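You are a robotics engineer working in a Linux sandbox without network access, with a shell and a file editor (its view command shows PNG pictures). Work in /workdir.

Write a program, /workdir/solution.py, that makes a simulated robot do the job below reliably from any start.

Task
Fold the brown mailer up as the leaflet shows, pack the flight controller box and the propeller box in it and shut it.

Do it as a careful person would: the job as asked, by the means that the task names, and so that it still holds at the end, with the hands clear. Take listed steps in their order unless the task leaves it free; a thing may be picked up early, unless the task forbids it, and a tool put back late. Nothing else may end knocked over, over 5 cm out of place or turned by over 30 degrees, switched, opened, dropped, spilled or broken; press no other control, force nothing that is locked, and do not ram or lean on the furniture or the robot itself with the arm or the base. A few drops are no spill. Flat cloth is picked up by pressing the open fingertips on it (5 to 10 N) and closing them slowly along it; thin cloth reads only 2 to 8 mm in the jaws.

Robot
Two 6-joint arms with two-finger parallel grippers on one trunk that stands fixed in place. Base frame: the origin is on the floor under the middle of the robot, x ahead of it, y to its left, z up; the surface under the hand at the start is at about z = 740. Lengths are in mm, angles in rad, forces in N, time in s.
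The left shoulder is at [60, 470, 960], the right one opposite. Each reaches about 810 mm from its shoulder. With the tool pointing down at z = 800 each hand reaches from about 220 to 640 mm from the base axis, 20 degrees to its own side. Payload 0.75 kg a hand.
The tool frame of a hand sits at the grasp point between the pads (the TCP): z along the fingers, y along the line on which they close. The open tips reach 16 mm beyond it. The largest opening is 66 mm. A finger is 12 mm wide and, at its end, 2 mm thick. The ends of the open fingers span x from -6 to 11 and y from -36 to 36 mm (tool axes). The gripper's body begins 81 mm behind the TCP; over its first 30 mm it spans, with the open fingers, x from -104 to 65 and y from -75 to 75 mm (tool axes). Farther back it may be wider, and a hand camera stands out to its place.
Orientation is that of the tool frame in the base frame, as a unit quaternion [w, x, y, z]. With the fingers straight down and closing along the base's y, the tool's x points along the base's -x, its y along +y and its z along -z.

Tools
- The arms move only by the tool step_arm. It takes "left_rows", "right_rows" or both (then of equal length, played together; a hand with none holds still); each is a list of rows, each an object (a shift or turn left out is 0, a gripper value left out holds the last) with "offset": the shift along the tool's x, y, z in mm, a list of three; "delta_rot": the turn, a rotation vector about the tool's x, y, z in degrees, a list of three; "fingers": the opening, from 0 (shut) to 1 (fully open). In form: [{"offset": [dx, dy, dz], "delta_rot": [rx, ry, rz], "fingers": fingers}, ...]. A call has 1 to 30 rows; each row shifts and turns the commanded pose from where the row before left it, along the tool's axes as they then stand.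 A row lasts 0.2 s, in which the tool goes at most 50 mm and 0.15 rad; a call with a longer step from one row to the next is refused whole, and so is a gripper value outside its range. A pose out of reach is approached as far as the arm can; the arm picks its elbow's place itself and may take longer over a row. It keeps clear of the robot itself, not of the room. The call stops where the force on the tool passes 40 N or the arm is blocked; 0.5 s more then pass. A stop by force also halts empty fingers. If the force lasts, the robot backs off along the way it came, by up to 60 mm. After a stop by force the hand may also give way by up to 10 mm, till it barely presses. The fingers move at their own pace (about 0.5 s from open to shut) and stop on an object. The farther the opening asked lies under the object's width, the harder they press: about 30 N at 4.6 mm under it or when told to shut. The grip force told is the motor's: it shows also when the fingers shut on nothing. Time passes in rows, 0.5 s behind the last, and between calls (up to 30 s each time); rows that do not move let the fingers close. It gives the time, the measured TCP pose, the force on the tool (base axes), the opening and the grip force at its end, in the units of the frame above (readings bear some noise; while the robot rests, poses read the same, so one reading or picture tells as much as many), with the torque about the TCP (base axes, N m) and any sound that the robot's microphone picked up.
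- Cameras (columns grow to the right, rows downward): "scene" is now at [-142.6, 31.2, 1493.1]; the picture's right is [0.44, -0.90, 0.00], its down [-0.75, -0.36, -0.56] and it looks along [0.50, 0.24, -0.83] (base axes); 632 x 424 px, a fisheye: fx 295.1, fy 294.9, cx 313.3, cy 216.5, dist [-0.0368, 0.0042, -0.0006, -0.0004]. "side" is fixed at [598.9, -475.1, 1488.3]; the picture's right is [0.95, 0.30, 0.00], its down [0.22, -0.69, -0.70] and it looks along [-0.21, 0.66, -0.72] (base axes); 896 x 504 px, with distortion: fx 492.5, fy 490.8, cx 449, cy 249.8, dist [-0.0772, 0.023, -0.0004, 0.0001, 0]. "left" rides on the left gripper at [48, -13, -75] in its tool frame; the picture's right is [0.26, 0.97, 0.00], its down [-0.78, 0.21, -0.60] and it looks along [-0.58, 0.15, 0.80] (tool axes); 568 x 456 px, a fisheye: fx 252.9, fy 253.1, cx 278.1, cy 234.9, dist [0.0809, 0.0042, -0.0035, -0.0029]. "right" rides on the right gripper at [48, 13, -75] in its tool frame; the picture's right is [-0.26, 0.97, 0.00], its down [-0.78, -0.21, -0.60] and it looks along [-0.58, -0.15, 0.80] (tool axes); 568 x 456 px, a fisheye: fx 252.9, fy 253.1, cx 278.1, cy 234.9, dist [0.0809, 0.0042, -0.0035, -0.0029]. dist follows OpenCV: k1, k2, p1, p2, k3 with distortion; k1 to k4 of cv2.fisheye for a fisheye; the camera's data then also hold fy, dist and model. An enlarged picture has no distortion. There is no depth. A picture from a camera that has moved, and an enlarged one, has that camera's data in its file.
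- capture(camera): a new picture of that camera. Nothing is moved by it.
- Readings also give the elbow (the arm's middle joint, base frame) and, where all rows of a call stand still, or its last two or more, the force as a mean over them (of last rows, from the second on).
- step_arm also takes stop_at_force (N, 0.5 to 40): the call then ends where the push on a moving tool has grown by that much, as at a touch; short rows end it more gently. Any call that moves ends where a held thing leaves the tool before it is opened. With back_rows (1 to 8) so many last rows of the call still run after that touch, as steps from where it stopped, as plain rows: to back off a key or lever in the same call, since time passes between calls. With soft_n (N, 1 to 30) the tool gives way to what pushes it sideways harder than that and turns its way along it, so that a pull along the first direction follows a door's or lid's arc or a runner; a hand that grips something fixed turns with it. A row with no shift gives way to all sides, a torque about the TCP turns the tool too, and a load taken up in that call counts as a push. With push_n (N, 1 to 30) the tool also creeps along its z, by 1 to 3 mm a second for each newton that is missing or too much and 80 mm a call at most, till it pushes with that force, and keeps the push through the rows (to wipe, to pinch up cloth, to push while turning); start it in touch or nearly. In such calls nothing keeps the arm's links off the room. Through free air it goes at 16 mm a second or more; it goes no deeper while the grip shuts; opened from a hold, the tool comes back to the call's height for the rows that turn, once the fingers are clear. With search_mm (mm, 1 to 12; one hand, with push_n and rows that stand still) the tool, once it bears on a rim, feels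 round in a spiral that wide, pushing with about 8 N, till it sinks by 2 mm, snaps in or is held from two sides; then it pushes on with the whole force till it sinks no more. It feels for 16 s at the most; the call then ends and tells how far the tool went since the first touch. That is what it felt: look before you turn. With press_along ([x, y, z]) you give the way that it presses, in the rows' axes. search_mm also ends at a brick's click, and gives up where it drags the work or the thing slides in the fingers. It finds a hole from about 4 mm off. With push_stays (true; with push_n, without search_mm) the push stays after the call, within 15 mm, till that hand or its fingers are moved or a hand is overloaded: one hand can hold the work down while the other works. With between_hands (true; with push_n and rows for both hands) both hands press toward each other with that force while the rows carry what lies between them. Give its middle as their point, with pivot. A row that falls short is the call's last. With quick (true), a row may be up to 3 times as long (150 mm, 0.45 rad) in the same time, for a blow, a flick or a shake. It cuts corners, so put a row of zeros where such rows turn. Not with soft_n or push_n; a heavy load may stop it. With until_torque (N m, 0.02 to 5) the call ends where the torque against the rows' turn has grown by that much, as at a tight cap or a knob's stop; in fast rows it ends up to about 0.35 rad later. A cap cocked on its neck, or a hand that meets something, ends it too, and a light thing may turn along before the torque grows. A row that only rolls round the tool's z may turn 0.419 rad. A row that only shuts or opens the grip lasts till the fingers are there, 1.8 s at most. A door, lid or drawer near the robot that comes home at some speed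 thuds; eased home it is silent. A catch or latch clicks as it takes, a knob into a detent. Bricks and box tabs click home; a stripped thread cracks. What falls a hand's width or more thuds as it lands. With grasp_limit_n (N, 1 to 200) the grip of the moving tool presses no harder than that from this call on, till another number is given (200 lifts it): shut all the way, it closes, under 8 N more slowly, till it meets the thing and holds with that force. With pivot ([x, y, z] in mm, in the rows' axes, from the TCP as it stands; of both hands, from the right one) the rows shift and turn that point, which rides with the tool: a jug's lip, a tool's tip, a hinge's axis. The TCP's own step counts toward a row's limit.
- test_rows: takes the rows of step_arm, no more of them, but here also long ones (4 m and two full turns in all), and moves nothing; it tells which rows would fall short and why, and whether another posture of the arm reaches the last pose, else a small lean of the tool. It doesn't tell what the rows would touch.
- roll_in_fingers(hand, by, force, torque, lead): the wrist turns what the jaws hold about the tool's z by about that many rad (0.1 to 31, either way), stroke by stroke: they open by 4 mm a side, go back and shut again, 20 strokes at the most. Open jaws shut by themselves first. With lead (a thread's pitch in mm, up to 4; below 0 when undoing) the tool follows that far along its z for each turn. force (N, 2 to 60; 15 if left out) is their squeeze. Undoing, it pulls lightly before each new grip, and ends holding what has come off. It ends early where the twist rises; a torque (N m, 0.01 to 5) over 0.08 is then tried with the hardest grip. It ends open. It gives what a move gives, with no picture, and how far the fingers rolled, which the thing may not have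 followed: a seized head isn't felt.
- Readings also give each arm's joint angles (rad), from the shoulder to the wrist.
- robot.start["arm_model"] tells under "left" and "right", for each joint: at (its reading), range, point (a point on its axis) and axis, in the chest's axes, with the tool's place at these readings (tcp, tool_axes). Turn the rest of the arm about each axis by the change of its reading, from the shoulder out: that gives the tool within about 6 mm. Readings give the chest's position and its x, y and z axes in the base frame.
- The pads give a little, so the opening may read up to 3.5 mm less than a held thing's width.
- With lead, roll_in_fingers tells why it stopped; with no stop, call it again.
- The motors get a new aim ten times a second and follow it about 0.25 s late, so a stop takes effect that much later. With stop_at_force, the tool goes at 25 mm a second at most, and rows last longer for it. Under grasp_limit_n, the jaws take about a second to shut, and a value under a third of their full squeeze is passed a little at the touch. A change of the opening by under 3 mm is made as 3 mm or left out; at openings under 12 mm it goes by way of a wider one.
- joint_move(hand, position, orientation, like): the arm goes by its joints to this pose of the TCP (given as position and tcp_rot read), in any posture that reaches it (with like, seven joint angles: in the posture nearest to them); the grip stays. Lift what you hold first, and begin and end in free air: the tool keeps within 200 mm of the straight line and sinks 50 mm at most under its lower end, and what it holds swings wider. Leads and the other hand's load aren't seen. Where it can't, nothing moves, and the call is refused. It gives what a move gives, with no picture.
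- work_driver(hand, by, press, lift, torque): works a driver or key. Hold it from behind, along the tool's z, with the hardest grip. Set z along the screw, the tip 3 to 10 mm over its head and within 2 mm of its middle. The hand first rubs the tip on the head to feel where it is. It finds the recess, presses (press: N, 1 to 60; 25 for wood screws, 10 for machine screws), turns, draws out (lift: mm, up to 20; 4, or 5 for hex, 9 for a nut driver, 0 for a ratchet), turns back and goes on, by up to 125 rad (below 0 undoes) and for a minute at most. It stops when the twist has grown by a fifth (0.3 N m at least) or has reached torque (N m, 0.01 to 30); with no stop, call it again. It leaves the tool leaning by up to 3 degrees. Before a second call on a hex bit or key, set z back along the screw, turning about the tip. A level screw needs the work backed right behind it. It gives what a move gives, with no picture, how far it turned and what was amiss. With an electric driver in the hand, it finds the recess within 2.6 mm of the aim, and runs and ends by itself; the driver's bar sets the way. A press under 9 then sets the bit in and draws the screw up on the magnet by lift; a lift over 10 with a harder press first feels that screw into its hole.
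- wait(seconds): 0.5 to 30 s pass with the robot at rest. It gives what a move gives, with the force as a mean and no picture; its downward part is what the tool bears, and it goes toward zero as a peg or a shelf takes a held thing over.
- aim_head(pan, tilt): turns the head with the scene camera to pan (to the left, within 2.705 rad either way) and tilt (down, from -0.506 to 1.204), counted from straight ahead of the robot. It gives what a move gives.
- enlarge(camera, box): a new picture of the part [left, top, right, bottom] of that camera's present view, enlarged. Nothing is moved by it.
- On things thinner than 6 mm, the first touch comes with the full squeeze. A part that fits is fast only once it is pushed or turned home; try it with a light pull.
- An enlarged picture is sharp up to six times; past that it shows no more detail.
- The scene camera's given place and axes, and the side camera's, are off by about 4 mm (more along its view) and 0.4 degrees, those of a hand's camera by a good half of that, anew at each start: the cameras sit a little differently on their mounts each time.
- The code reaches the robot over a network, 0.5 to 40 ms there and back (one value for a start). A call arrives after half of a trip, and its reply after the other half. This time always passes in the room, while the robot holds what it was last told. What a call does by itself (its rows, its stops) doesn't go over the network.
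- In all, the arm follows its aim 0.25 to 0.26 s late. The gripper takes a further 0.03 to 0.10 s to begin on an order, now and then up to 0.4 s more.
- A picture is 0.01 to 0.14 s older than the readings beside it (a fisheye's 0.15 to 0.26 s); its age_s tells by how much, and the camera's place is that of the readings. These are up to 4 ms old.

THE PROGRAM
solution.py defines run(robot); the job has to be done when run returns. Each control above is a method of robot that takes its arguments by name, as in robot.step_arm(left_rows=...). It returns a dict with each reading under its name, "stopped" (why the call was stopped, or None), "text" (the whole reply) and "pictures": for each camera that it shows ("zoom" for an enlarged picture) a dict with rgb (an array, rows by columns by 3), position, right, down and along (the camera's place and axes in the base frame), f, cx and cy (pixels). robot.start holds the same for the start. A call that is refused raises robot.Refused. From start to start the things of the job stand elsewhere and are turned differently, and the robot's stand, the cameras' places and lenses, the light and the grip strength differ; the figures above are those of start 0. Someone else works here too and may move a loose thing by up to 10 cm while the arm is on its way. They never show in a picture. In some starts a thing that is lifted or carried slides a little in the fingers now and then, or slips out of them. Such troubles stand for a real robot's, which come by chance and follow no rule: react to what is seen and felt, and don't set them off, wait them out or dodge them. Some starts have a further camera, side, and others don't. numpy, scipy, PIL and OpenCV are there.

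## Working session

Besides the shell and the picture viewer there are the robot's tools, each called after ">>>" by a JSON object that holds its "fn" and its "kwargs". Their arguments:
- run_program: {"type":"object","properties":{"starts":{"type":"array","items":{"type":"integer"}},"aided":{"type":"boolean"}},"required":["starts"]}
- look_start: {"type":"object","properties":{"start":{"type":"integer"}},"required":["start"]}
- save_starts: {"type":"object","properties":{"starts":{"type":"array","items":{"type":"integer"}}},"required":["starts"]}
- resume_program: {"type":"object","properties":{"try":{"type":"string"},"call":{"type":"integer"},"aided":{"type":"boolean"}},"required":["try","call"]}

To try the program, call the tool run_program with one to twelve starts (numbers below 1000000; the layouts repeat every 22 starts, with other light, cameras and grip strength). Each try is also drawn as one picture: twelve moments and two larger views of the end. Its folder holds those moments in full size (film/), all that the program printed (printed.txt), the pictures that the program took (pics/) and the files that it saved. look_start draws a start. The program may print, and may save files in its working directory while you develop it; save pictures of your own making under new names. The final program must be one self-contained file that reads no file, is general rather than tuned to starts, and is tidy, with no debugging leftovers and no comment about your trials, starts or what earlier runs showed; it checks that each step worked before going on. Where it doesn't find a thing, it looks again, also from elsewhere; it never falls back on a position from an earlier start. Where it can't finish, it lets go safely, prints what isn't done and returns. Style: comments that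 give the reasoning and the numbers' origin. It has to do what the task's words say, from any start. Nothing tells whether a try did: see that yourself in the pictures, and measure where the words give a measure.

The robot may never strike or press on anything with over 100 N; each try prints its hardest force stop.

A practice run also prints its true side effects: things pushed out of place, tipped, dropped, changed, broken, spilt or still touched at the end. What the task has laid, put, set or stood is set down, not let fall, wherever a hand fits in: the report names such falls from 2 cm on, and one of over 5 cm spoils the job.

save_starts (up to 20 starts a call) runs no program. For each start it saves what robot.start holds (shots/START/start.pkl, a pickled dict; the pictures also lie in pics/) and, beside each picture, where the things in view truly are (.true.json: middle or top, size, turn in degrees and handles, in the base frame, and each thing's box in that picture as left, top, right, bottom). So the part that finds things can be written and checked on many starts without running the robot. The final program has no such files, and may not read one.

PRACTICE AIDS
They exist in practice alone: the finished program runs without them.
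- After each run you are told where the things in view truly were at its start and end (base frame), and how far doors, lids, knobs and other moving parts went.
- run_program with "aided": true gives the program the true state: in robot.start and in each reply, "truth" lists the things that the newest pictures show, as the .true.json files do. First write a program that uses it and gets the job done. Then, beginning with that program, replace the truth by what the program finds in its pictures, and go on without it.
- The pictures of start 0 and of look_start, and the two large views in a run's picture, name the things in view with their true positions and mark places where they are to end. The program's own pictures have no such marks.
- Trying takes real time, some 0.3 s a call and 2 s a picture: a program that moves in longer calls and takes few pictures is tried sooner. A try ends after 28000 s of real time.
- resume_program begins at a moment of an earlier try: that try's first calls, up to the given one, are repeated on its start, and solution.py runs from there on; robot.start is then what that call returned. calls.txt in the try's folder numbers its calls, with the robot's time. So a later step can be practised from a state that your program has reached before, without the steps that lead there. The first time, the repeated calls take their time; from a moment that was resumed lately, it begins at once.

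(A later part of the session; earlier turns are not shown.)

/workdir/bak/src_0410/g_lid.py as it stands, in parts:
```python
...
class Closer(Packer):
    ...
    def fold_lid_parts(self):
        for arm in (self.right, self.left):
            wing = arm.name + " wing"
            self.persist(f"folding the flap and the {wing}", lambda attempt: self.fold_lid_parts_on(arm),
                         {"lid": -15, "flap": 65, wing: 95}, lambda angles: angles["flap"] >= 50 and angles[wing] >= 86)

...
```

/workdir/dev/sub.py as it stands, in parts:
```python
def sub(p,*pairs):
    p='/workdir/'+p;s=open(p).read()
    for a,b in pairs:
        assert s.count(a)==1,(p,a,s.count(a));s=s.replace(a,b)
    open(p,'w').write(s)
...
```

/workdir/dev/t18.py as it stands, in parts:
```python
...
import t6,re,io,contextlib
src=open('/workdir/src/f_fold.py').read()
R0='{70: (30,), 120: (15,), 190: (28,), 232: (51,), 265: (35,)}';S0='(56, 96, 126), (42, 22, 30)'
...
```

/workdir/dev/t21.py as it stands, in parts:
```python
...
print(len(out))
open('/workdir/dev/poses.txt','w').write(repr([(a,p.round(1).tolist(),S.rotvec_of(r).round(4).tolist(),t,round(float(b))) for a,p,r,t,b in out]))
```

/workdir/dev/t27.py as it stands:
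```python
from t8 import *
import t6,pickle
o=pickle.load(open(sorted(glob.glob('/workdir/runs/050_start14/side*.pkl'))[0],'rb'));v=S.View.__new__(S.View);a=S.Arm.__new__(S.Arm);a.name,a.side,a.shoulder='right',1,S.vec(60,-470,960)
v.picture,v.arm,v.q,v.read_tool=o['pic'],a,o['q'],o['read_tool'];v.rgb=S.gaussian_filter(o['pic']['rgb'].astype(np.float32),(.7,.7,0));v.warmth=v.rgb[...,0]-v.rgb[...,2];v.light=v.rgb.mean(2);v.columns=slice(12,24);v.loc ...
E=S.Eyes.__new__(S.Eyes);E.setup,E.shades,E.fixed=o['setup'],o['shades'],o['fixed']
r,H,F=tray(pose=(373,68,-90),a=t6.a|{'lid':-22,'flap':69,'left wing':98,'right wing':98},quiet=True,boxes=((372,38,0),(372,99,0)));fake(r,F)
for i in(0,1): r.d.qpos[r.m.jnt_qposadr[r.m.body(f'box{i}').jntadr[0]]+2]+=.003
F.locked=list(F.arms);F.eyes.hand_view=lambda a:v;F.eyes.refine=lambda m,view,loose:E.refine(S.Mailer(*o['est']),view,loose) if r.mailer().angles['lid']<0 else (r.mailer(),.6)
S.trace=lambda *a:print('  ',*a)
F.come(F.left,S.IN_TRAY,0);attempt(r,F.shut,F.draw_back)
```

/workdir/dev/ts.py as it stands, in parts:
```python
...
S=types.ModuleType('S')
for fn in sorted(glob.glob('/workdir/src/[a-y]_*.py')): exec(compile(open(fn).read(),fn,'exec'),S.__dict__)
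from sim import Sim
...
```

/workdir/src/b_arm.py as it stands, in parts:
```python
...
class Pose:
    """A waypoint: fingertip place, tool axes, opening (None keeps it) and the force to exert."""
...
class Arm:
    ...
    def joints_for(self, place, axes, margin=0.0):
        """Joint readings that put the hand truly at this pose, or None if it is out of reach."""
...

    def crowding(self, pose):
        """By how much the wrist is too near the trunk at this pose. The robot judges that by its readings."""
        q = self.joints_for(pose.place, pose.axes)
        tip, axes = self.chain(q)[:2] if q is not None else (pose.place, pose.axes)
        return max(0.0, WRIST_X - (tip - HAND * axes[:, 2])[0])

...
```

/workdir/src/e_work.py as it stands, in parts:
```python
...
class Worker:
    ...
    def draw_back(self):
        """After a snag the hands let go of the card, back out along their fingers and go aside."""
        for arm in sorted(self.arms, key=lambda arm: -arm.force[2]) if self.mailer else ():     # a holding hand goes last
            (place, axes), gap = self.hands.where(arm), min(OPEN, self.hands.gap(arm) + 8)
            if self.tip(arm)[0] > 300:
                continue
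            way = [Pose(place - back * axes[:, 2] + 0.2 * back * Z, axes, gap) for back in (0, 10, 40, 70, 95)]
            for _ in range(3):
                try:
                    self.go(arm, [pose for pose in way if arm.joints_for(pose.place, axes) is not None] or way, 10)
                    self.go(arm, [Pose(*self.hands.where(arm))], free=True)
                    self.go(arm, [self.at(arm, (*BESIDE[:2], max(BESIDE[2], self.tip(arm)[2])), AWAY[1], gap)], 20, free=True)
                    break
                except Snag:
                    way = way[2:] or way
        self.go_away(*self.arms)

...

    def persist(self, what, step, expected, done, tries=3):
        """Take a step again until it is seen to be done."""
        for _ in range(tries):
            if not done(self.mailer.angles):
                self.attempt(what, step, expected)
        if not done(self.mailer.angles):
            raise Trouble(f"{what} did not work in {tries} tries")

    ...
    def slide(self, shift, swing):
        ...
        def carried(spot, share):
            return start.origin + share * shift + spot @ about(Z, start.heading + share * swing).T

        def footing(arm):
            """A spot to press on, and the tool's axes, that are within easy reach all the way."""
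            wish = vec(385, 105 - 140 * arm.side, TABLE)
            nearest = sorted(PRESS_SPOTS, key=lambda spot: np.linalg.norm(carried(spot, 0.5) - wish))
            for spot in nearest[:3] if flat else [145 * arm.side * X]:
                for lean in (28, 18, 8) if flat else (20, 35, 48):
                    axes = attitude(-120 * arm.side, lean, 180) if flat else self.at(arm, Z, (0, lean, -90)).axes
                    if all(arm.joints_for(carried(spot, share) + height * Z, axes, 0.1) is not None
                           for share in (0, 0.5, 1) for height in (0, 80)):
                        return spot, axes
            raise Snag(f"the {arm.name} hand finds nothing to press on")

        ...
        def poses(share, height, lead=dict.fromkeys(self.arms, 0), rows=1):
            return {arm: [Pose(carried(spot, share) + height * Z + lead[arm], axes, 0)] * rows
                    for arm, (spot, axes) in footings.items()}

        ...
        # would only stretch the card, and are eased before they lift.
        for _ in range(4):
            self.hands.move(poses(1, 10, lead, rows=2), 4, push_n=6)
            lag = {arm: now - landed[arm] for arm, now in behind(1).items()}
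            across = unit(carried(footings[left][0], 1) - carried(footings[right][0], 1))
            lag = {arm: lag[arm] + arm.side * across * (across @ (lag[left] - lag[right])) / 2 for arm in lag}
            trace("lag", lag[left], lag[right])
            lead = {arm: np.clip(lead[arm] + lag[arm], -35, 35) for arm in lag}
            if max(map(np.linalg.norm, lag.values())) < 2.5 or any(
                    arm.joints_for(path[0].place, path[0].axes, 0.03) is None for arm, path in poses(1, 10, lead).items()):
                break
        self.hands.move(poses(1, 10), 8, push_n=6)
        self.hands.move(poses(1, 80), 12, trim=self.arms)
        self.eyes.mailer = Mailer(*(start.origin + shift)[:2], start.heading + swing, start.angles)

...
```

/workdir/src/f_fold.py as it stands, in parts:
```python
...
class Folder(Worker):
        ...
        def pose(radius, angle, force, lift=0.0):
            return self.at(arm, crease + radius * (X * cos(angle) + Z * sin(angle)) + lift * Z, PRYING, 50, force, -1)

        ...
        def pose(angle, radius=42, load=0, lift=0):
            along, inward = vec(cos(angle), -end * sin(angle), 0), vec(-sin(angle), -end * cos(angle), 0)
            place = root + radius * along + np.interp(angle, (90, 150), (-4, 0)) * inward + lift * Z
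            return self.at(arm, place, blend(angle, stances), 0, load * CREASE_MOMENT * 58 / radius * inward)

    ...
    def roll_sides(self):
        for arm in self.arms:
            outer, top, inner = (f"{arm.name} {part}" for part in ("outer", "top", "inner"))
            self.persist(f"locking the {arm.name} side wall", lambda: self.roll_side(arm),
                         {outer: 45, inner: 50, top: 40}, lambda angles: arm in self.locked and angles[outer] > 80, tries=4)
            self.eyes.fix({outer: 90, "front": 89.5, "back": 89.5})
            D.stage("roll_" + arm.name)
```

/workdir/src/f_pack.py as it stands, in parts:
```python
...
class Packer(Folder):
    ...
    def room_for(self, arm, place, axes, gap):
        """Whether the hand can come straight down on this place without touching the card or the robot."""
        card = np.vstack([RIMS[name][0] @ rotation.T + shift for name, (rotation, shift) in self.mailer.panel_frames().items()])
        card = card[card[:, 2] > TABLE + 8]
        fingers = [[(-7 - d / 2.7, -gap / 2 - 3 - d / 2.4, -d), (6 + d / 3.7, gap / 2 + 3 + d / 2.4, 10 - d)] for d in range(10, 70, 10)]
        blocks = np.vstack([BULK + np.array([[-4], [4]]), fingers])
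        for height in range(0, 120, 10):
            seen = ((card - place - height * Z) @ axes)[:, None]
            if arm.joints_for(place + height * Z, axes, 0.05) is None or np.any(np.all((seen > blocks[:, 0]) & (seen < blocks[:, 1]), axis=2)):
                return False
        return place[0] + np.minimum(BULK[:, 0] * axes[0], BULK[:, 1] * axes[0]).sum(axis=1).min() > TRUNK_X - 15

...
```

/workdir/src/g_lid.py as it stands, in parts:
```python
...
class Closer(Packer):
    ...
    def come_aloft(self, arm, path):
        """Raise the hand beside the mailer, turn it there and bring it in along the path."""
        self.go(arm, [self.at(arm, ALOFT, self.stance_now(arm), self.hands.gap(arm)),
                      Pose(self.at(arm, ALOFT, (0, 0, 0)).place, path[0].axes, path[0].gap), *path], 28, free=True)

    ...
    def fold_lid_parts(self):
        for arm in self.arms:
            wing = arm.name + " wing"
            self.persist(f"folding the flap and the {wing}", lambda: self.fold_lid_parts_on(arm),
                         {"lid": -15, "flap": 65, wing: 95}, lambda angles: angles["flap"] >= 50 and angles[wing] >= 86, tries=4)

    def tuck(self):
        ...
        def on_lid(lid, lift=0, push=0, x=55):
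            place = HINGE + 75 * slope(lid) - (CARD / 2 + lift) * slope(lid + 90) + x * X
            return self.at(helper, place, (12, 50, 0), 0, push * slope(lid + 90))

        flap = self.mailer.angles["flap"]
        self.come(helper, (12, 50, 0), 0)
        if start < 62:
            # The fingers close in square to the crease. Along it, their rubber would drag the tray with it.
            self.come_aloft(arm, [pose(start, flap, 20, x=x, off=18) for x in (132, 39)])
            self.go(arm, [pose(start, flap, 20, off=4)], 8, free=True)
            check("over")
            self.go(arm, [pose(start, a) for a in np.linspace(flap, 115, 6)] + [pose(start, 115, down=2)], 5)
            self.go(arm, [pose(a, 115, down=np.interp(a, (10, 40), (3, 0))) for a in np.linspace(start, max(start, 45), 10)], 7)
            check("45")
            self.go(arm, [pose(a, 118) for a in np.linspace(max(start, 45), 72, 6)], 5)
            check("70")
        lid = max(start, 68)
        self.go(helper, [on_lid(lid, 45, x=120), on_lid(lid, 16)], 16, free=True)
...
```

```bash
cd /workdir; python3 - <<'EOF'
import sys;sys.path.insert(0,'/workdir/dev')
from sub import sub
sub('src/b_arm.py',
('''    def crowding(self, pose):''','''    def reaches(self, pose, margin=0.0):
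        return self.joints_for(pose.place, pose.axes, margin) is not None

    def crowding(self, pose):'''))
sub('src/e_work.py',
("[pose for pose in way if arm.joints_for(pose.place, axes) is not None] or way","[pose for pose in way if arm.reaches(pose)] or way"),
("""                    if all(arm.joints_for(carried(spot, share) + height * Z, axes, 0.1) is not None
""","""                    if all(arm.reaches(Pose(carried(spot, share) + height * Z, axes), 0.1)
"""),
("""            if max(map(np.linalg.norm, lag.values())) < 2.5 or any(
                    arm.joints_for(path[0].place, path[0].axes, 0.03) is None for arm, path in poses(1, 10, lead).items()):
""","""            in_reach = all(arm.reaches(path[0], 0.03) for arm, path in poses(1, 10, lead).items())
            if max(map(np.linalg.norm, lag.values())) < 2.5 or not in_reach:
"""),
("def persist(self, what, step, expected, done, tries=3):","def persist(self, what, step, expected, done, tries=5):"))
sub('src/f_fold.py',("angles[outer] > 80, tries=4)","angles[outer] > 80)"))
sub('src/f_pack.py',("""            if arm.joints_for(place + height * Z, axes, 0.05) is None or np.any(np.all((seen > blocks[:, 0]) & (seen < blocks[:, 1]), axis=2)):
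""","""            touching = np.all((seen > blocks[:, 0]) & (seen < blocks[:, 1]), axis=2).any()
            if touching or not arm.reaches(Pose(place + height * Z, axes), 0.05):
"""))
sub('src/g_lid.py',("angles[wing] >= 86, tries=4)","angles[wing] >= 86)"),
("""            self.come_aloft(arm, [pose(start, flap, 20, x=x, off=18) for x in (132, 39)])
""","""            off = next((off for off in (18, 11) if arm.reaches(pose(start, flap, x=39, off=off), 0.02)), 4)
            self.come_aloft(arm, [pose(start, flap, 20, x=x, off=off) for x in (132, 39)])
"""))
EOF
(cd dev; timeout 300 python3 t27.py 2>&1 | tail -12 | cut -c1-200); dev/final.sh; python3 -m pyflakes solution.py 2>&1 | head; grep -n "^\s*$" solution.py | wc -l; awk 'length>125' solution.py | wc -l
```

```text
[opened] t49 M(373,68,-90) tilt0 lid=78 flap=97 LW=98 RW=98 | hits left f~flap 3.0, left f~lid 2.0, right f~lid 2.7, left f~front 14.4 | NEAR 
   side view 0.6 80.37473645882358 95.54228567066376 head 80.41747529323135 175.93669483437168
   -- shutting the lid
   align [0. 0. 0.] 0.0
[opened] t78 M(373,68,-90) tilt0 lid=85 flap=92 LW=98 RW=98 | hits right f~lid 6.2 | NEAR 
   side view 0.6 80.9722693781439 95.21380589529205 head 81.01426089430318 176.20455762314546
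   -- shutting the lid
   align [0. 0. 0.] 0.0
[opened] t108 M(373,68,-90) tilt0 lid=86 flap=92 LW=98 RW=98 | hits right f~lid 6.6 | NEAR 
   side view 0.6 81.06032529070681 95.16439661730941 head 81.10228455025691 176.24306532238572
[ERR] t131 M(373,68,-90) tilt0 lid=81 flap=95 LW=98 RW=98 | hits right f~lid 6.6 | NEAR 
real 6.3 calls 43
1695 solution.py
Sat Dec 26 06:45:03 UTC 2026
python3.13: No module named pyflakes
244
15
```

```bash
cd /workdir; mkdir -p /tmp/old && cp dev/{ts,t27,t8,t6,sim}.py /tmp/old/ && cd /tmp/old && sed -i "s#/workdir/src/#/workdir/bak/src_run054/#; s#sys.path.insert(0,'/workdir/dev')#sys.path.insert(0,'/tmp/old')#" ts.py && timeout 200 python3 t27.py 2>&1 | tail -3 | cut -c1-200; cd /workdir; cp solution.py bak/final_a.py
```

```text
  File "/tmp/old/t8.py", line 2, in <module>
    from t7 import *
ModuleNotFoundError: No module named 't7'
```

>>> {"fn": "run_program", "kwargs": {"starts": [100,101,102,103,104,105,106,107,108,109,110,111]}}

```text
start 100: the program ran to its end; ended at 1093 s after 479 calls; force stops 0; side effects: none; picture: runs/055_start100/film.png
truly, at the start (base frame, mm): brown mailer middle [391.0, 174.0, 741.0], turned -132.0 degrees; flight controller box middle [316.0, -163.0, 749.0], turned -32.0 degrees; brown mailer inside top [394.0, 171.0, 743.0], turned -132.0 degrees; propeller box middle [366.0, 424.0, 749.0], turned 163.0 degrees; brown mailer left front ear middle [403.0, 317.0, 741.0], turned to -0.0 degrees (shut 90.0, open 0.0); brown mailer right inner wall middle [261.0, 29.0, 741.0], turned to 0.0 degrees (shut 90.0, open 0.0); brown mailer front wall middle [325.0, 232.0, 741.0], turned to 0.0 degrees (shut 90.0, open 0.0); brown mailer right wall top middle [284.0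, 55.0, 741.0], turned to 0.0 degrees (shut 90.0, open 0.0); brown mailer right outer wall middle [307.0, 81.0, 741.0], turned to -0.0 degrees (shut 90.0, open 0.0); brown mailer right back ear middle [378.0, 30.0, 741.0], turned to 0.0 degrees (shut 90.0, open 0.0); brown mailer left outer wall middle [474.0, 267.0, 741.0], turned to -0.0 degrees (shut 90.0, open 0.0); brown mailer left wall top middle [497.0, 293.0, 741.0], turned to 0.0 degrees (shut 90.0, open 0.0); brown mailer left inner wall middle [520.0, 318.0, 741.0], turned to 0.0 degrees (shut 90.0, open 0.0); brown mailer right lid wing middle [451.0, -21.0, 741.0], turned to 0.0 degrees (shut 90.0, open 0.0); brown mailer right front ear middle [249.0, 146.0, 741.0], turned to -0.0 degrees (shut 90.0, open 0.0); brown mailer back wall middle [456.0, 115.0, 741.0], turned to -0.0 degrees (shut 90.0, open 0.0)
truly, at the end (base frame, mm): brown mailer middle [364.0, 72.0, 741.0], turned -92.0 degrees; flight controller box middle [363.0, 42.0, 752.0], turned 177.0 degrees; brown mailer inside top [368.0, 72.0, 743.0], turned -92.0 degrees; propeller box middle [366.0, 110.0, 752.0], turned 176.0 degrees; small red pack middle [298.0, -295.0, 749.0], turned -87.0 degrees; small white pack middle [298.0, -347.0, 749.0], turned -94.0 degrees; small blue pack middle [378.0, -295.0, 749.0], turned -92.0 degrees; small red pack middle [378.0, -347.0, 749.0], turned -93.0 degrees; small blue pack middle [298.0, -243.0, 749.0], turned -88.0 degrees; small white pack middle [378.0, -243.0, 749.0], turned -86.0 degrees; pack caddy middle [501.0, -295.0, 745.0], turned -90.0 degrees; brown mailer right wall top middle [360.0, -18.0, 805.0], turned to 81.0 degrees (shut 90.0, open 0.0); brown mailer right outer wall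 middle [360.0, -21.0, 773.0], turned to 89.6 degrees (shut 90.0, open 0.0); brown mailer right front ear middle [329.0, -17.0, 772.0], turned to 89.5 degrees (shut 90.0, open 0.0); brown mailer right inner wall middle [361.0, -14.0, 775.0], turned to 98.2 degrees (shut 90.0, open 0.0); brown mailer right lid wing middle [362.0, -8.0, 779.0], turned to 94.1 degrees (shut 90.0, open 0.0)
truly, parts that move: brown mailer left front ear turns from 90 (shut) to 0 (open) degrees: -0 at the start, -21.4 to 172 on the way, 89.5 at the end; brown mailer right inner wall turns from 90 (shut) to 0 (open) degrees: 0 at the start, -0.1 to 109.1 on the way, 98.2 at the end; brown mailer front wall turns from 90 (shut) to 0 (open) degrees: 0 at the start, 0 to 143.9 on the way, 89.2 at the end; brown mailer right wall top turns from 90 (shut) to 0 (open) degrees: 0 at the start, 0 to 98.2 on the way, 81 at the end; brown mailer right outer wall turns from 90 (shut) to 0 (open) degrees: -0 at the start, -0.1 to 90.4 on the way, 89.6 at the end; brown mailer right back ear turns from 90 (shut) to 0 (open) degrees: 0 at the start, -71.5 to 169.5 on the way, 89.5 at the end; brown mailer left outer wall turns from 90 (shut) to 0 (open) degrees: -0 at the start, -1.4 to 90.5 on the way, 89.6 at the end; brown mailer left wall top turns from 90 (shut) to 0 (open) degrees: 0 at the start, 0 to 94.1 on the way, 80.8 at the end
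The mailer is folded, packed and shut.

start 101: the program ran to its end; ended at 1344 s after 642 calls; force stops 1, the hardest at 40 N; side effects: none; picture: runs/055_start101/film.png
truly, at the start (base frame, mm): brown mailer middle [352.0, 108.0, 741.0], turned -111.0 degrees; flight controller box middle [400.0, -145.0, 749.0], turned 100.0 degrees; brown mailer inside top [355.0, 107.0, 743.0], turned -111.0 degrees; propeller box middle [335.0, 379.0, 749.0], turned -175.0 degrees; brown mailer left inner wall middle [421.0, 289.0, 741.0], turned to 0.0 degrees (shut 90.0, open 0.0); brown mailer left wall top middle [408.0, 257.0, 741.0], turned to 0.0 degrees (shut 90.0, open 0.0); brown mailer left outer wall middle [396.0, 225.0, 741.0], turned to -0.0 degrees (shut 90.0, open 0.0); brown mailer left front ear middle [311.0, 246.0, 741.0], turned to -0.0 degrees (shut 90.0, open 0.0); brown mailer right wall top middle [295.0, -42.0, 741.0], turned to 0.0 degrees (shut 90.0, open 0.0); brown mailer right inner wall middle [283.0, -74.0, 741.0], turned to 0.0 degrees (shut 90.0, open 0.0); brown mailer left back ear middle [473.0, 185.0, 741.0], turned to 0.0 degrees (shut 90.0, open 0.0); brown mailer right outer wall middle [307.0, -9.0, 741.0], turned to -0.0 degrees (shut 90.0, open 0.0); brown mailer right front ear middle [230.0, 31.0, 741.0], turned to -0.0 degrees (shut 90.0, open 0.0); brown mailer right back ear middle [392.0, -30.0, 741.0], turned to 0.0 degrees (shut 90.0, open 0.0); brown mailer front wall middle [270.0, 139.0, 741.0], turned to 0.0 degrees (shut 90.0, open 0.0); brown mailer left lid wing middle [552.0, 144.0, 741.0], turned to 0.0 degrees (shut 90.0, open 0.0)
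truly, at the end (base frame, mm): brown mailer middle [375.0, 62.0, 741.0], turned -91.0 degrees; flight controller box middle [373.0, 32.0, 752.0], turned 179.0 degrees; brown mailer inside top [379.0, 62.0, 743.0], turned -91.0 degrees; propeller box middle [378.0, 101.0, 752.0], turned -1.0 degrees; small white pack middle [298.0, -347.0, 749.0], turned -94.0 degrees; small red pack middle [298.0, -295.0, 749.0], turned -87.0 degrees; small red pack middle [378.0, -347.0, 749.0], turned -93.0 degrees; small blue pack middle [378.0, -295.0, 749.0], turned -92.0 degrees; small blue pack middle [298.0, -243.0, 749.0], turned -88.0 degrees; small white pack middle [378.0, -243.0, 749.0], turned -86.0 degrees; pack caddy middle [501.0, -295.0, 745.0], turned -90.0 degrees; brown mailer right wall top middle [373.0, -28.0, 805.0], turned to 80.2 degrees (shut 90.0, open 0.0); brown mailer right outer wall middle [373.0, -31.0, 773.0], turned to 89.6 degrees (shut 90.0, open 0.0); brown mailer right front ear middle [341.0, -27.0, 772.0], turned to 89.5 degrees (shut 90.0, open 0.0); brown mailer right inner wall middle [373.0, -24.0, 775.0], turned to 99.1 degrees (shut 90.0, open 0.0); brown mailer right lid wing middle [374.0, -19.0, 779.0], turned to 92.8 degrees (shut 90.0, open 0.0)
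truly, parts that move: brown mailer left inner wall turns from 90 (shut) to 0 (open) degrees: 0 at the start, 0 to 110.5 on the way, 101.2 at the end; brown mailer left wall top turns from 90 (shut) to 0 (open) degrees: 0 at the start, -0.5 to 85.7 on the way, 78 at the end; brown mailer left outer wall turns from 90 (shut) to 0 (open) degrees: -0 at the start, -1.1 to 90.5 on the way, 89.7 at the end; brown mailer left front ear turns from 90 (shut) to 0 (open) degrees: -0 at the start, -43.1 to 172 on the way, 89.5 at the end; brown mailer right wall top turns from 90 (shut) to 0 (open) degrees: 0 at the start, 0 to 98.8 on the way, 80.2 at the end; brown mailer right inner wall turns from 90 (shut) to 0 (open) degrees: 0 at the start, -0.1 to 109.2 on the way, 99.1 at the end; brown mailer left back ear turns from 90 (shut) to 0 (open) degrees: 0 at the start, -74 to 170 on the way, 89.5 at the end; brown mailer right outer wall turns from 90 (shut) to 0 (open) degrees: -0 at the start, -0.1 to 90.5 on the way, 89.6 at the end
raising the front wall: stopped in row 6 (left hand): the force on the tool passed its limit at 40 N (the readings are from after the stop); the commanded pose is now the measured one
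The mailer is folded, packed and shut.

start 102: the program ran to its end; ended at 1125 s after 509 calls; force stops 1, the hardest at 40 N; side effects: none; picture: runs/055_start102/film.png
truly, at the start (base frame, mm): brown mailer middle [329.0, 149.0, 741.0], turned -62.0 degrees; flight controller box middle [305.0, -109.0, 749.0], turned 17.0 degrees; brown mailer inside top [333.0, 151.0, 743.0], turned -62.0 degrees; propeller box middle [367.0, 506.0, 749.0], turned -17.0 degrees; brown mailer right front ear middle [308.0, 7.0, 741.0], turned to -0.0 degrees (shut 90.0, open 0.0); brown mailer right outer wall middle [389.0, 39.0, 741.0], turned to -0.0 degrees (shut 90.0, open 0.0); brown mailer front wall middle [252.0, 107.0, 741.0], turned to 0.0 degrees (shut 90.0, open 0.0); brown mailer right wall top middle [405.0, 9.0, 741.0], turned to 0.0 degrees (shut 90.0, open 0.0); brown mailer right inner wall middle [422.0, -22.0, 741.0], turned to 0.0 degrees (shut 90.0, open 0.0); small white pack middle [328.0, -193.0, 749.0], turned -86.0 degrees; small blue pack middle [248.0, -193.0, 749.0], turned -88.0 degrees; brown mailer right back ear middle [460.0, 89.0, 741.0], turned to 0.0 degrees (shut 90.0, open 0.0); brown mailer back wall middle [407.0, 191.0, 741.0], turned to -0.0 degrees (shut 90.0, open 0.0); brown mailer left front ear middle [198.0, 209.0, 741.0], turned to -0.0 degrees (shut 90.0, open 0.0); brown mailer left lid wing middle [433.0, 325.0, 741.0], turned to 0.0 degrees (shut 90.0, open 0.0); small blue pack middle [328.0, -245.0, 749.0], turned -92.0 degrees
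truly, at the end (base frame, mm): brown mailer middle [370.0, 55.0, 741.0], turned -92.0 degrees; flight controller box middle [366.0, 26.0, 752.0], turned 177.0 degrees; brown mailer inside top [374.0, 55.0, 743.0], turned -92.0 degrees; propeller box middle [370.0, 92.0, 752.0], turned -3.0 degrees; small red pack middle [328.0, -297.0, 749.0], turned -93.0 degrees; small blue pack middle [328.0, -245.0, 749.0], turned -92.0 degrees; small white pack middle [248.0, -297.0, 749.0], turned -94.0 degrees; small red pack middle [248.0, -245.0, 749.0], turned -87.0 degrees; small white pack middle [328.0, -193.0, 749.0], turned -86.0 degrees; small blue pack middle [248.0, -193.0, 749.0], turned -88.0 degrees; pack caddy middle [451.0, -245.0, 745.0], turned -90.0 degrees; brown mailer right wall top middle [366.0, -35.0, 805.0], turned to 80.9 degrees (shut 90.0, open 0.0); brown mailer right outer wall middle [366.0, -39.0, 773.0], turned to 89.6 degrees (shut 90.0, open 0.0); brown mailer right front ear middle [334.0, -34.0, 772.0], turned to 89.5 degrees (shut 90.0, open 0.0); brown mailer right inner wall middle [366.0, -31.0, 775.0], turned to 98.3 degrees (shut 90.0, open 0.0); brown mailer right lid wing middle [367.0, -25.0, 779.0], turned to 95.0 degrees (shut 90.0, open 0.0)
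truly, parts that move: brown mailer right front ear turns from 90 (shut) to 0 (open) degrees: -0 at the start, -44.7 to 172 on the way, 89.5 at the end; brown mailer right outer wall turns from 90 (shut) to 0 (open) degrees: -0 at the start, -0.1 to 90.5 on the way, 89.6 at the end; brown mailer front wall turns from 90 (shut) to 0 (open) degrees: 0 at the start, 0 to 151 on the way, 89.2 at the end; brown mailer right wall top turns from 90 (shut) to 0 (open) degrees: 0 at the start, 0 to 99.2 on the way, 80.9 at the end; brown mailer right inner wall turns from 90 (shut) to 0 (open) degrees: 0 at the start, -0.1 to 110.6 on the way, 98.3 at the end; brown mailer right back ear turns from 90 (shut) to 0 (open) degrees: 0 at the start, -69.4 to 169.4 on the way, 89.5 at the end; brown mailer back wall turns from 90 (shut) to 0 (open) degrees: -0 at the start, -0.1 to 158.4 on the way, 91.2 at the end; brown mailer left front ear turns from 90 (shut) to 0 (open) degrees: -0 at the start, -40.9 to 172 on the way, 89.5 at the end
raising the front wall: stopped in row 6 (left hand): the force on the tool passed its limit at 40 N (the readings are from after the stop); the commanded pose is now the measured one
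The mailer is folded, packed and shut.

start 103: the program ran to its end; ended at 1017 s after 442 calls; force stops 0; side effects: none; picture: runs/055_start103/film.png
truly, at the start (base frame, mm): brown mailer middle [373.0, 161.0, 741.0], turned -71.0 degrees; flight controller box middle [300.0, -116.0, 749.0], turned -42.0 degrees; brown mailer inside top [376.0, 163.0, 743.0], turned -71.0 degrees; propeller box middle [361.0, 454.0, 749.0], turned -14.0 degrees; brown mailer right front ear middle [328.0, 24.0, 741.0], turned to -0.0 degrees (shut 90.0, open 0.0); brown mailer front wall middle [290.0, 133.0, 741.0], turned to 0.0 degrees (shut 90.0, open 0.0); brown mailer right outer wall middle [413.0, 43.0, 741.0], turned to -0.0 degrees (shut 90.0, open 0.0); brown mailer right wall top middle [424.0, 10.0, 741.0], turned to 0.0 degrees (shut 90.0, open 0.0); brown mailer right inner wall middle [436.0, -22.0, 741.0], turned to 0.0 degrees (shut 90.0, open 0.0); brown mailer left front ear middle [253.0, 242.0, 741.0], turned to -0.0 degrees (shut 90.0, open 0.0); brown mailer right back ear middle [492.0, 81.0, 741.0], turned to 0.0 degrees (shut 90.0, open 0.0); brown mailer left wall top middle [321.0, 312.0, 741.0], turned to 0.0 degrees (shut 90.0, open 0.0); brown mailer left inner wall middle [309.0, 345.0, 741.0], turned to 0.0 degrees (shut 90.0, open 0.0); brown mailer left outer wall middle [332.0, 280.0, 741.0], turned to -0.0 degrees (shut 90.0, open 0.0); brown mailer back wall middle [456.0, 190.0, 741.0], turned to -0.0 degrees (shut 90.0, open 0.0); small blue pack middle [298.0, -193.0, 749.0], turned -88.0 degrees
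truly, at the end (base frame, mm): brown mailer middle [390.0, 64.0, 741.0], turned -93.0 degrees; flight controller box middle [379.0, 33.0, 752.0], turned 177.0 degrees; brown mailer inside top [394.0, 64.0, 743.0], turned -93.0 degrees; propeller box middle [388.0, 101.0, 752.0], turned 176.0 degrees; small white pack middle [298.0, -297.0, 749.0], turned -94.0 degrees; small red pack middle [378.0, -297.0, 749.0], turned -93.0 degrees; small red pack middle [298.0, -245.0, 749.0], turned -87.0 degrees; small blue pack middle [378.0, -245.0, 749.0], turned -92.0 degrees; small blue pack middle [298.0, -193.0, 749.0], turned -88.0 degrees; small white pack middle [378.0, -193.0, 749.0], turned -86.0 degrees; pack caddy middle [501.0, -245.0, 745.0], turned -90.0 degrees; brown mailer right wall top middle [385.0, -26.0, 805.0], turned to 82.8 degrees (shut 90.0, open 0.0); brown mailer right outer wall middle [385.0, -29.0, 773.0], turned to 89.6 degrees (shut 90.0, open 0.0); brown mailer right front ear middle [353.0, -24.0, 772.0], turned to 89.5 degrees (shut 90.0, open 0.0); brown mailer right inner wall middle [385.0, -22.0, 774.0], turned to 96.5 degrees (shut 90.0, open 0.0); brown mailer right lid wing middle [386.0, -15.0, 779.0], turned to 97.9 degrees (shut 90.0, open 0.0)
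truly, parts that move: brown mailer right front ear turns from 90 (shut) to 0 (open) degrees: -0 at the start, -42 to 172 on the way, 89.5 at the end; brown mailer front wall turns from 90 (shut) to 0 (open) degrees: 0 at the start, 0 to 150.3 on the way, 89.2 at the end; brown mailer right outer wall turns from 90 (shut) to 0 (open) degrees: -0 at the start, -0.1 to 90.5 on the way, 89.6 at the end; brown mailer right wall top turns from 90 (shut) to 0 (open) degrees: 0 at the start, 0 to 99 on the way, 82.8 at the end; brown mailer right inner wall turns from 90 (shut) to 0 (open) degrees: 0 at the start, -0.1 to 107.4 on the way, 96.5 at the end; brown mailer left front ear turns from 90 (shut) to 0 (open) degrees: -0 at the start, -35.5 to 172 on the way, 89.5 at the end; brown mailer right back ear turns from 90 (shut) to 0 (open) degrees: 0 at the start, -51.2 to 170 on the way, 89.5 at the end; brown mailer left wall top turns from 90 (shut) to 0 (open) degrees: 0 at the start, 0 to 98 on the way, 81.1 at the end
The mailer is folded, packed and shut.

start 104: the program ran to its end; ended at 1084 s after 466 calls; force stops 0; side effects: none; picture: runs/055_start104/film.png
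truly, at the start (base frame, mm): brown mailer middle [372.0, 79.0, 741.0], turned -61.0 degrees; flight controller box middle [295.0, -166.0, 749.0], turned -104.0 degrees; brown mailer inside top [375.0, 81.0, 743.0], turned -61.0 degrees; propeller box middle [341.0, 465.0, 749.0], turned 19.0 degrees; brown mailer front wall middle [295.0, 36.0, 741.0], turned to 0.0 degrees (shut 90.0, open 0.0); brown mailer right front ear middle [352.0, -64.0, 741.0], turned to -0.0 degrees (shut 90.0, open 0.0); brown mailer left lid wing middle [473.0, 256.0, 741.0], turned to 0.0 degrees (shut 90.0, open 0.0); brown mailer right outer wall middle [433.0, -30.0, 741.0], turned to -0.0 degrees (shut 90.0, open 0.0); brown mailer left back ear middle [391.0, 222.0, 741.0], turned to 0.0 degrees (shut 90.0, open 0.0); brown mailer left front ear middle [240.0, 137.0, 741.0], turned to -0.0 degrees (shut 90.0, open 0.0); brown mailer right wall top middle [450.0, -60.0, 741.0], turned to 0.0 degrees (shut 90.0, open 0.0); brown mailer right inner wall middle [466.0, -90.0, 741.0], turned to 0.0 degrees (shut 90.0, open 0.0); brown mailer left inner wall middle [277.0, 248.0, 741.0], turned to 0.0 degrees (shut 90.0, open 0.0); brown mailer left outer wall middle [310.0, 188.0, 741.0], turned to -0.0 degrees (shut 90.0, open 0.0); brown mailer back wall middle [448.0, 122.0, 741.0], turned to -0.0 degrees (shut 90.0, open 0.0); brown mailer left wall top middle [293.0, 218.0, 741.0], turned to 0.0 degrees (shut 90.0, open 0.0)
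truly, at the end (base frame, mm): brown mailer middle [378.0, 69.0, 741.0], turned -90.0 degrees; flight controller box middle [377.0, 42.0, 752.0], turned -180.0 degrees; brown mailer inside top [382.0, 69.0, 743.0], turned -90.0 degrees; propeller box middle [380.0, 103.0, 752.0], turned -1.0 degrees; small red pack middle [298.0, -295.0, 749.0], turned -87.0 degrees; small white pack middle [298.0, -347.0, 749.0], turned -94.0 degrees; small blue pack middle [378.0, -295.0, 749.0], turned -92.0 degrees; small red pack middle [378.0, -347.0, 749.0], turned -93.0 degrees; small blue pack middle [298.0, -243.0, 749.0], turned -88.0 degrees; small white pack middle [378.0, -243.0, 749.0], turned -86.0 degrees; pack caddy middle [501.0, -295.0, 745.0], turned -90.0 degrees; brown mailer right wall top middle [378.0, -22.0, 805.0], turned to 81.2 degrees (shut 90.0, open 0.0); brown mailer right front ear middle [347.0, -22.0, 772.0], turned to 89.5 degrees (shut 90.0, open 0.0); brown mailer right outer wall middle [378.0, -25.0, 773.0], turned to 89.6 degrees (shut 90.0, open 0.0); brown mailer right inner wall middle [378.0, -18.0, 775.0], turned to 98.1 degrees (shut 90.0, open 0.0); brown mailer right lid wing middle [379.0, -10.0, 779.0], turned to 97.3 degrees (shut 90.0, open 0.0)
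truly, parts that move: brown mailer front wall turns from 90 (shut) to 0 (open) degrees: 0 at the start, 0 to 145.9 on the way, 89.2 at the end; brown mailer right front ear turns from 90 (shut) to 0 (open) degrees: -0 at the start, -26.3 to 172 on the way, 89.5 at the end; brown mailer left lid wing turns from 90 (shut) to 0 (open) degrees: 0 at the start, -10 to 172 on the way, 97.4 at the end; brown mailer right outer wall turns from 90 (shut) to 0 (open) degrees: -0 at the start, -0.1 to 90.5 on the way, 89.6 at the end; brown mailer left back ear turns from 90 (shut) to 0 (open) degrees: 0 at the start, -140 to 1.4 on the way, -83.3 at the end; brown mailer left front ear turns from 90 (shut) to 0 (open) degrees: -0 at the start, -26.8 to 172 on the way, 89.5 at the end; brown mailer right wall top turns from 90 (shut) to 0 (open) degrees: 0 at the start, 0 to 98.8 on the way, 81.2 at the end; brown mailer right inner wall turns from 90 (shut) to 0 (open) degrees: 0 at the start, -0.1 to 109.6 on the way, 98.1 at the end
The mailer is folded, packed and shut.

start 105: the program ran to its end; ended at 1031 s after 449 calls; force stops 0; side effects: none; picture: runs/055_start105/film.png
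truly, at the start (base frame, mm): brown mailer middle [360.0, 110.0, 741.0], turned -112.0 degrees; flight controller box middle [398.0, -146.0, 749.0], turned 117.0 degrees; brown mailer inside top [363.0, 109.0, 743.0], turned -112.0 degrees; propeller box middle [283.0, 364.0, 749.0], turned -66.0 degrees; brown mailer left inner wall middle [432.0, 290.0, 741.0], turned to 0.0 degrees (shut 90.0, open 0.0); brown mailer left wall top middle [419.0, 259.0, 741.0], turned to 0.0 degrees (shut 90.0, open 0.0); brown mailer left front ear middle [322.0, 249.0, 741.0], turned to -0.0 degrees (shut 90.0, open 0.0); brown mailer left outer wall middle [406.0, 226.0, 741.0], turned to -0.0 degrees (shut 90.0, open 0.0); brown mailer right wall top middle [300.0, -38.0, 741.0], turned to 0.0 degrees (shut 90.0, open 0.0); brown mailer right outer wall middle [313.0, -6.0, 741.0], turned to -0.0 degrees (shut 90.0, open 0.0); brown mailer right inner wall middle [287.0, -70.0, 741.0], turned to 0.0 degrees (shut 90.0, open 0.0); brown mailer right front ear middle [236.0, 36.0, 741.0], turned to -0.0 degrees (shut 90.0, open 0.0); brown mailer left back ear middle [483.0, 185.0, 741.0], turned to 0.0 degrees (shut 90.0, open 0.0); brown mailer right back ear middle [397.0, -29.0, 741.0], turned to 0.0 degrees (shut 90.0, open 0.0); brown mailer front wall middle [278.0, 143.0, 741.0], turned to 0.0 degrees (shut 90.0, open 0.0); brown mailer back wall middle [441.0, 77.0, 741.0], turned to -0.0 degrees (shut 90.0, open 0.0)
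truly, at the end (base frame, mm): brown mailer middle [381.0, 65.0, 741.0], turned -92.0 degrees; flight controller box middle [376.0, 36.0, 752.0], turned 178.0 degrees; brown mailer inside top [385.0, 65.0, 743.0], turned -92.0 degrees; propeller box middle [383.0, 102.0, 752.0], turned 179.0 degrees; small red pack middle [298.0, -295.0, 749.0], turned -87.0 degrees; small white pack middle [298.0, -347.0, 749.0], turned -94.0 degrees; small blue pack middle [378.0, -295.0, 749.0], turned -92.0 degrees; small red pack middle [378.0, -347.0, 749.0], turned -93.0 degrees; small blue pack middle [298.0, -243.0, 749.0], turned -88.0 degrees; small white pack middle [378.0, -243.0, 749.0], turned -86.0 degrees; pack caddy middle [501.0, -295.0, 745.0], turned -90.0 degrees; brown mailer right wall top middle [378.0, -25.0, 805.0], turned to 81.5 degrees (shut 90.0, open 0.0); brown mailer right outer wall middle [378.0, -28.0, 773.0], turned to 89.6 degrees (shut 90.0, open 0.0); brown mailer right front ear middle [346.0, -24.0, 772.0], turned to 89.5 degrees (shut 90.0, open 0.0); brown mailer right inner wall middle [378.0, -21.0, 775.0], turned to 97.8 degrees (shut 90.0, open 0.0); brown mailer right lid wing middle [379.0, -14.0, 779.0], turned to 97.4 degrees (shut 90.0, open 0.0)
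truly, parts that move: brown mailer left inner wall turns from 90 (shut) to 0 (open) degrees: 0 at the start, -0.1 to 103.9 on the way, 97.2 at the end; brown mailer left wall top turns from 90 (shut) to 0 (open) degrees: 0 at the start, 0 to 99 on the way, 82.1 at the end; brown mailer left front ear turns from 90 (shut) to 0 (open) degrees: -0 at the start, -36.6 to 172 on the way, 89.5 at the end; brown mailer left outer wall turns from 90 (shut) to 0 (open) degrees: -0 at the start, -1.7 to 90.5 on the way, 89.6 at the end; brown mailer right wall top turns from 90 (shut) to 0 (open) degrees: 0 at the start, 0 to 98.4 on the way, 81.5 at the end; brown mailer right outer wall turns from 90 (shut) to 0 (open) degrees: -0 at the start, -0.1 to 90.5 on the way, 89.6 at the end; brown mailer right inner wall turns from 90 (shut) to 0 (open) degrees: 0 at the start, -0.1 to 108.5 on the way, 97.8 at the end; brown mailer right front ear turns from 90 (shut) to 0 (open) degrees: -0 at the start, -38.8 to 172 on the way, 89.5 at the end
moving the propeller box: the propeller box is not in the fingers
The mailer is folded, packed and shut.

start 106: the program ran to its end; ended at 1139 s after 530 calls; force stops 0; side effects: none; picture: runs/055_start106/film.png
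truly, at the start (base frame, mm): brown mailer middle [399.0, 131.0, 741.0], turned -45.0 degrees; flight controller box middle [331.0, -158.0, 749.0], turned -141.0 degrees; brown mailer inside top [402.0, 134.0, 743.0], turned -45.0 degrees; propeller box middle [350.0, 441.0, 749.0], turned -125.0 degrees; brown mailer left back ear middle [379.0, 274.0, 741.0], turned to 0.0 degrees (shut 90.0, open 0.0); brown mailer left wall top middle [286.0, 244.0, 741.0], turned to 0.0 degrees (shut 90.0, open 0.0); brown mailer left outer wall middle [311.0, 219.0, 741.0], turned to -0.0 degrees (shut 90.0, open 0.0); brown mailer left inner wall middle [261.0, 268.0, 741.0], turned to 0.0 degrees (shut 90.0, open 0.0); brown mailer left lid wing middle [448.0, 329.0, 741.0], turned to 0.0 degrees (shut 90.0, open 0.0); brown mailer back wall middle [461.0, 194.0, 741.0], turned to -0.0 degrees (shut 90.0, open 0.0); brown mailer left front ear middle [257.0, 150.0, 741.0], turned to -0.0 degrees (shut 90.0, open 0.0); brown mailer lid middle [522.0, 255.0, 741.0], turned to -0.0 degrees (shut 90.0, open 0.0); brown mailer front wall middle [338.0, 69.0, 741.0], turned to 0.0 degrees (shut 90.0, open 0.0); brown mailer right front ear middle [420.0, -11.0, 741.0], turned to -0.0 degrees (shut 90.0, open 0.0); brown mailer tuck flap middle [580.0, 314.0, 741.0], turned to -0.0 degrees (shut 90.0, open 0.0); brown mailer right back ear middle [542.0, 112.0, 741.0], turned to 0.0 degrees (shut 90.0, open 0.0)
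truly, at the end (base frame, mm): brown mailer middle [373.0, 95.0, 741.0], turned -91.0 degrees; flight controller box middle [562.0, -122.0, 749.0], turned 179.0 degrees; brown mailer inside top [377.0, 95.0, 743.0], turned -91.0 degrees; propeller box middle [388.0, 506.0, 749.0], turned -123.0 degrees; small red pack middle [298.0, -295.0, 749.0], turned -87.0 degrees; small white pack middle [298.0, -347.0, 749.0], turned -94.0 degrees; small blue pack middle [378.0, -295.0, 749.0], turned -92.0 degrees; small red pack middle [378.0, -347.0, 749.0], turned -93.0 degrees; small blue pack middle [298.0, -243.0, 749.0], turned -88.0 degrees; small white pack middle [378.0, -243.0, 749.0], turned -86.0 degrees; pack caddy middle [501.0, -295.0, 745.0], turned -90.0 degrees; brown mailer left wall top middle [376.0, 227.0, 794.0], turned to 39.2 degrees (shut 90.0, open 0.0); brown mailer right inner wall middle [370.0, -99.0, 742.0], turned to -0.1 degrees (shut 90.0, open 0.0); brown mailer left inner wall middle [375.0, 198.0, 807.0], turned to 72.2 degrees (shut 90.0, open 0.0); brown mailer left lid wing middle [466.0, 199.0, 851.0], turned to 2.5 degrees (shut 90.0, open 0.0); brown mailer right wall top middle [370.0, -65.0, 742.0], turned to 0.3 degrees (shut 90.0, open 0.0)
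truly, parts that move: brown mailer left back ear turns from 90 (shut) to 0 (open) degrees: 0 at the start, -73.2 to 172 on the way, 89.5 at the end; brown mailer left wall top turns from 90 (shut) to 0 (open) degrees: 0 at the start, 0 to 74.8 on the way, 39.2 at the end; brown mailer left outer wall turns from 90 (shut) to 0 (open) degrees: -0 at the start, -0.6 to 90.5 on the way, 51.7 at the end; brown mailer left inner wall turns from 90 (shut) to 0 (open) degrees: 0 at the start, -0.6 to 120.7 on the way, 72.2 at the end; brown mailer left lid wing turns from 90 (shut) to 0 (open) degrees: 0 at the start, -21.7 to 26 on the way, 2.5 at the end; brown mailer back wall turns from 90 (shut) to 0 (open) degrees: -0 at the start, -0.1 to 159.5 on the way, 86.5 at the end; brown mailer left front ear turns from 90 (shut) to 0 (open) degrees: -0 at the start, -1.1 to 172 on the way, 87.5 at the end; brown mailer lid turns from 90 (shut) to 0 (open) degrees: -0 at the start, -60.1 to 6.8 on the way, -30.4 at the end
locking the left side wall: the tabs did not click
locking the left side wall: the tabs did not click
locking the left side wall: the tabs did not click
locking the left side wall: the tabs did not click
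locking the left side wall: the tabs did not click
Stopped, because locking the left side wall did not work in 5 tries. Not done: lock the side walls; pack the two boxes; fold the flap and the wings; shut the lid.

start 107: the program ran to its end; ended at 1218 s after 531 calls; force stops 1, the hardest at 42 N; side effects: none; picture: runs/055_start107/film.png
truly, at the start (base frame, mm): brown mailer middle [328.0, 109.0, 741.0], turned -121.0 degrees; flight controller box middle [388.0, -170.0, 749.0], turned -22.0 degrees; brown mailer inside top [331.0, 107.0, 743.0], turned -121.0 degrees; propeller box middle [324.0, 376.0, 749.0], turned -22.0 degrees; brown mailer left inner wall middle [428.0, 276.0, 741.0], turned to 0.0 degrees (shut 90.0, open 0.0); brown mailer right back ear middle [343.0, -34.0, 741.0], turned to 0.0 degrees (shut 90.0, open 0.0); brown mailer left wall top middle [410.0, 246.0, 741.0], turned to 0.0 degrees (shut 90.0, open 0.0); brown mailer right lid wing middle [423.0, -71.0, 741.0], turned to 0.0 degrees (shut 90.0, open 0.0); brown mailer right outer wall middle [263.0, 2.0, 741.0], turned to -0.0 degrees (shut 90.0, open 0.0); brown mailer right wall top middle [245.0, -28.0, 741.0], turned to 0.0 degrees (shut 90.0, open 0.0); brown mailer left outer wall middle [392.0, 216.0, 741.0], turned to -0.0 degrees (shut 90.0, open 0.0); brown mailer left front ear middle [313.0, 252.0, 741.0], turned to -0.0 degrees (shut 90.0, open 0.0); brown mailer back wall middle [403.0, 64.0, 741.0], turned to -0.0 degrees (shut 90.0, open 0.0); brown mailer right inner wall middle [228.0, -57.0, 741.0], turned to 0.0 degrees (shut 90.0, open 0.0); brown mailer lid middle [477.0, 19.0, 741.0], turned to -0.0 degrees (shut 90.0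, open 0.0); brown mailer left back ear middle [461.0, 163.0, 741.0], turned to 0.0 degrees (shut 90.0, open 0.0)
truly, at the end (base frame, mm): brown mailer middle [253.0, 83.0, 742.0], turned -92.0 degrees; flight controller box middle [274.0, 101.0, 752.0], turned -2.0 degrees; brown mailer inside top [257.0, 83.0, 743.0], turned -92.0 degrees; propeller box middle [264.0, 147.0, 752.0], turned 178.0 degrees; small blue pack middle [328.0, -295.0, 749.0], turned -92.0 degrees; small red pack middle [328.0, -347.0, 749.0], turned -93.0 degrees; small red pack middle [248.0, -295.0, 749.0], turned -87.0 degrees; small white pack middle [248.0, -347.0, 749.0], turned -94.0 degrees; small white pack middle [328.0, -243.0, 749.0], turned -86.0 degrees; small blue pack middle [248.0, -243.0, 749.0], turned -88.0 degrees; pack caddy middle [451.0, -295.0, 745.0], turned -90.0 degrees; brown mailer right lid wing middle [287.0, -13.0, 860.0], turned to 55.8 degrees (shut 90.0, open 0.0); brown mailer left lid wing middle [290.0, 169.0, 860.0], turned to 77.6 degrees (shut 90.0, open 0.0); brown mailer right wall top middle [250.0, -7.0, 804.0], turned to 94.8 degrees (shut 90.0, open 0.0); brown mailer left wall top middle [256.0, 174.0, 805.0], turned to 84.7 degrees (shut 90.0, open 0.0); brown mailer right back ear middle [281.0, -8.0, 772.0], turned to 89.5 degrees (shut 90.0, open 0.0)
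truly, parts that move: brown mailer left inner wall turns from 90 (shut) to 0 (open) degrees: 0 at the start, 0 to 105 on the way, 94.6 at the end; brown mailer right back ear turns from 90 (shut) to 0 (open) degrees: 0 at the start, -74.5 to 172 on the way, 89.5 at the end; brown mailer left wall top turns from 90 (shut) to 0 (open) degrees: 0 at the start, -0.4 to 97.6 on the way, 84.7 at the end; brown mailer right lid wing turns from 90 (shut) to 0 (open) degrees: 0 at the start, 0 to 115.5 on the way, 55.8 at the end; brown mailer right outer wall turns from 90 (shut) to 0 (open) degrees: -0 at the start, -0.1 to 90.5 on the way, 89.6 at the end; brown mailer right wall top turns from 90 (shut) to 0 (open) degrees: 0 at the start, 0 to 98.9 on the way, 94.8 at the end; brown mailer left outer wall turns from 90 (shut) to 0 (open) degrees: -0 at the start, -2 to 90.5 on the way, 89.6 at the end; brown mailer left front ear turns from 90 (shut) to 0 (open) degrees: -0 at the start, -36.3 to 172 on the way, 89.5 at the end
moving the propeller box: the propeller box is not in the fingers
shutting the lid: stopped in row 7 (left hand): the force on the tool passed its limit at 42 N (the readings are from after the stop); the commanded pose is now the measured one
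Stopped, because the mailer is no longer seen. Not done: shut the lid.

start 108: the program ran to its end; ended at 1038 s after 462 calls; force stops 0; side effects: none; picture: runs/055_start108/film.png
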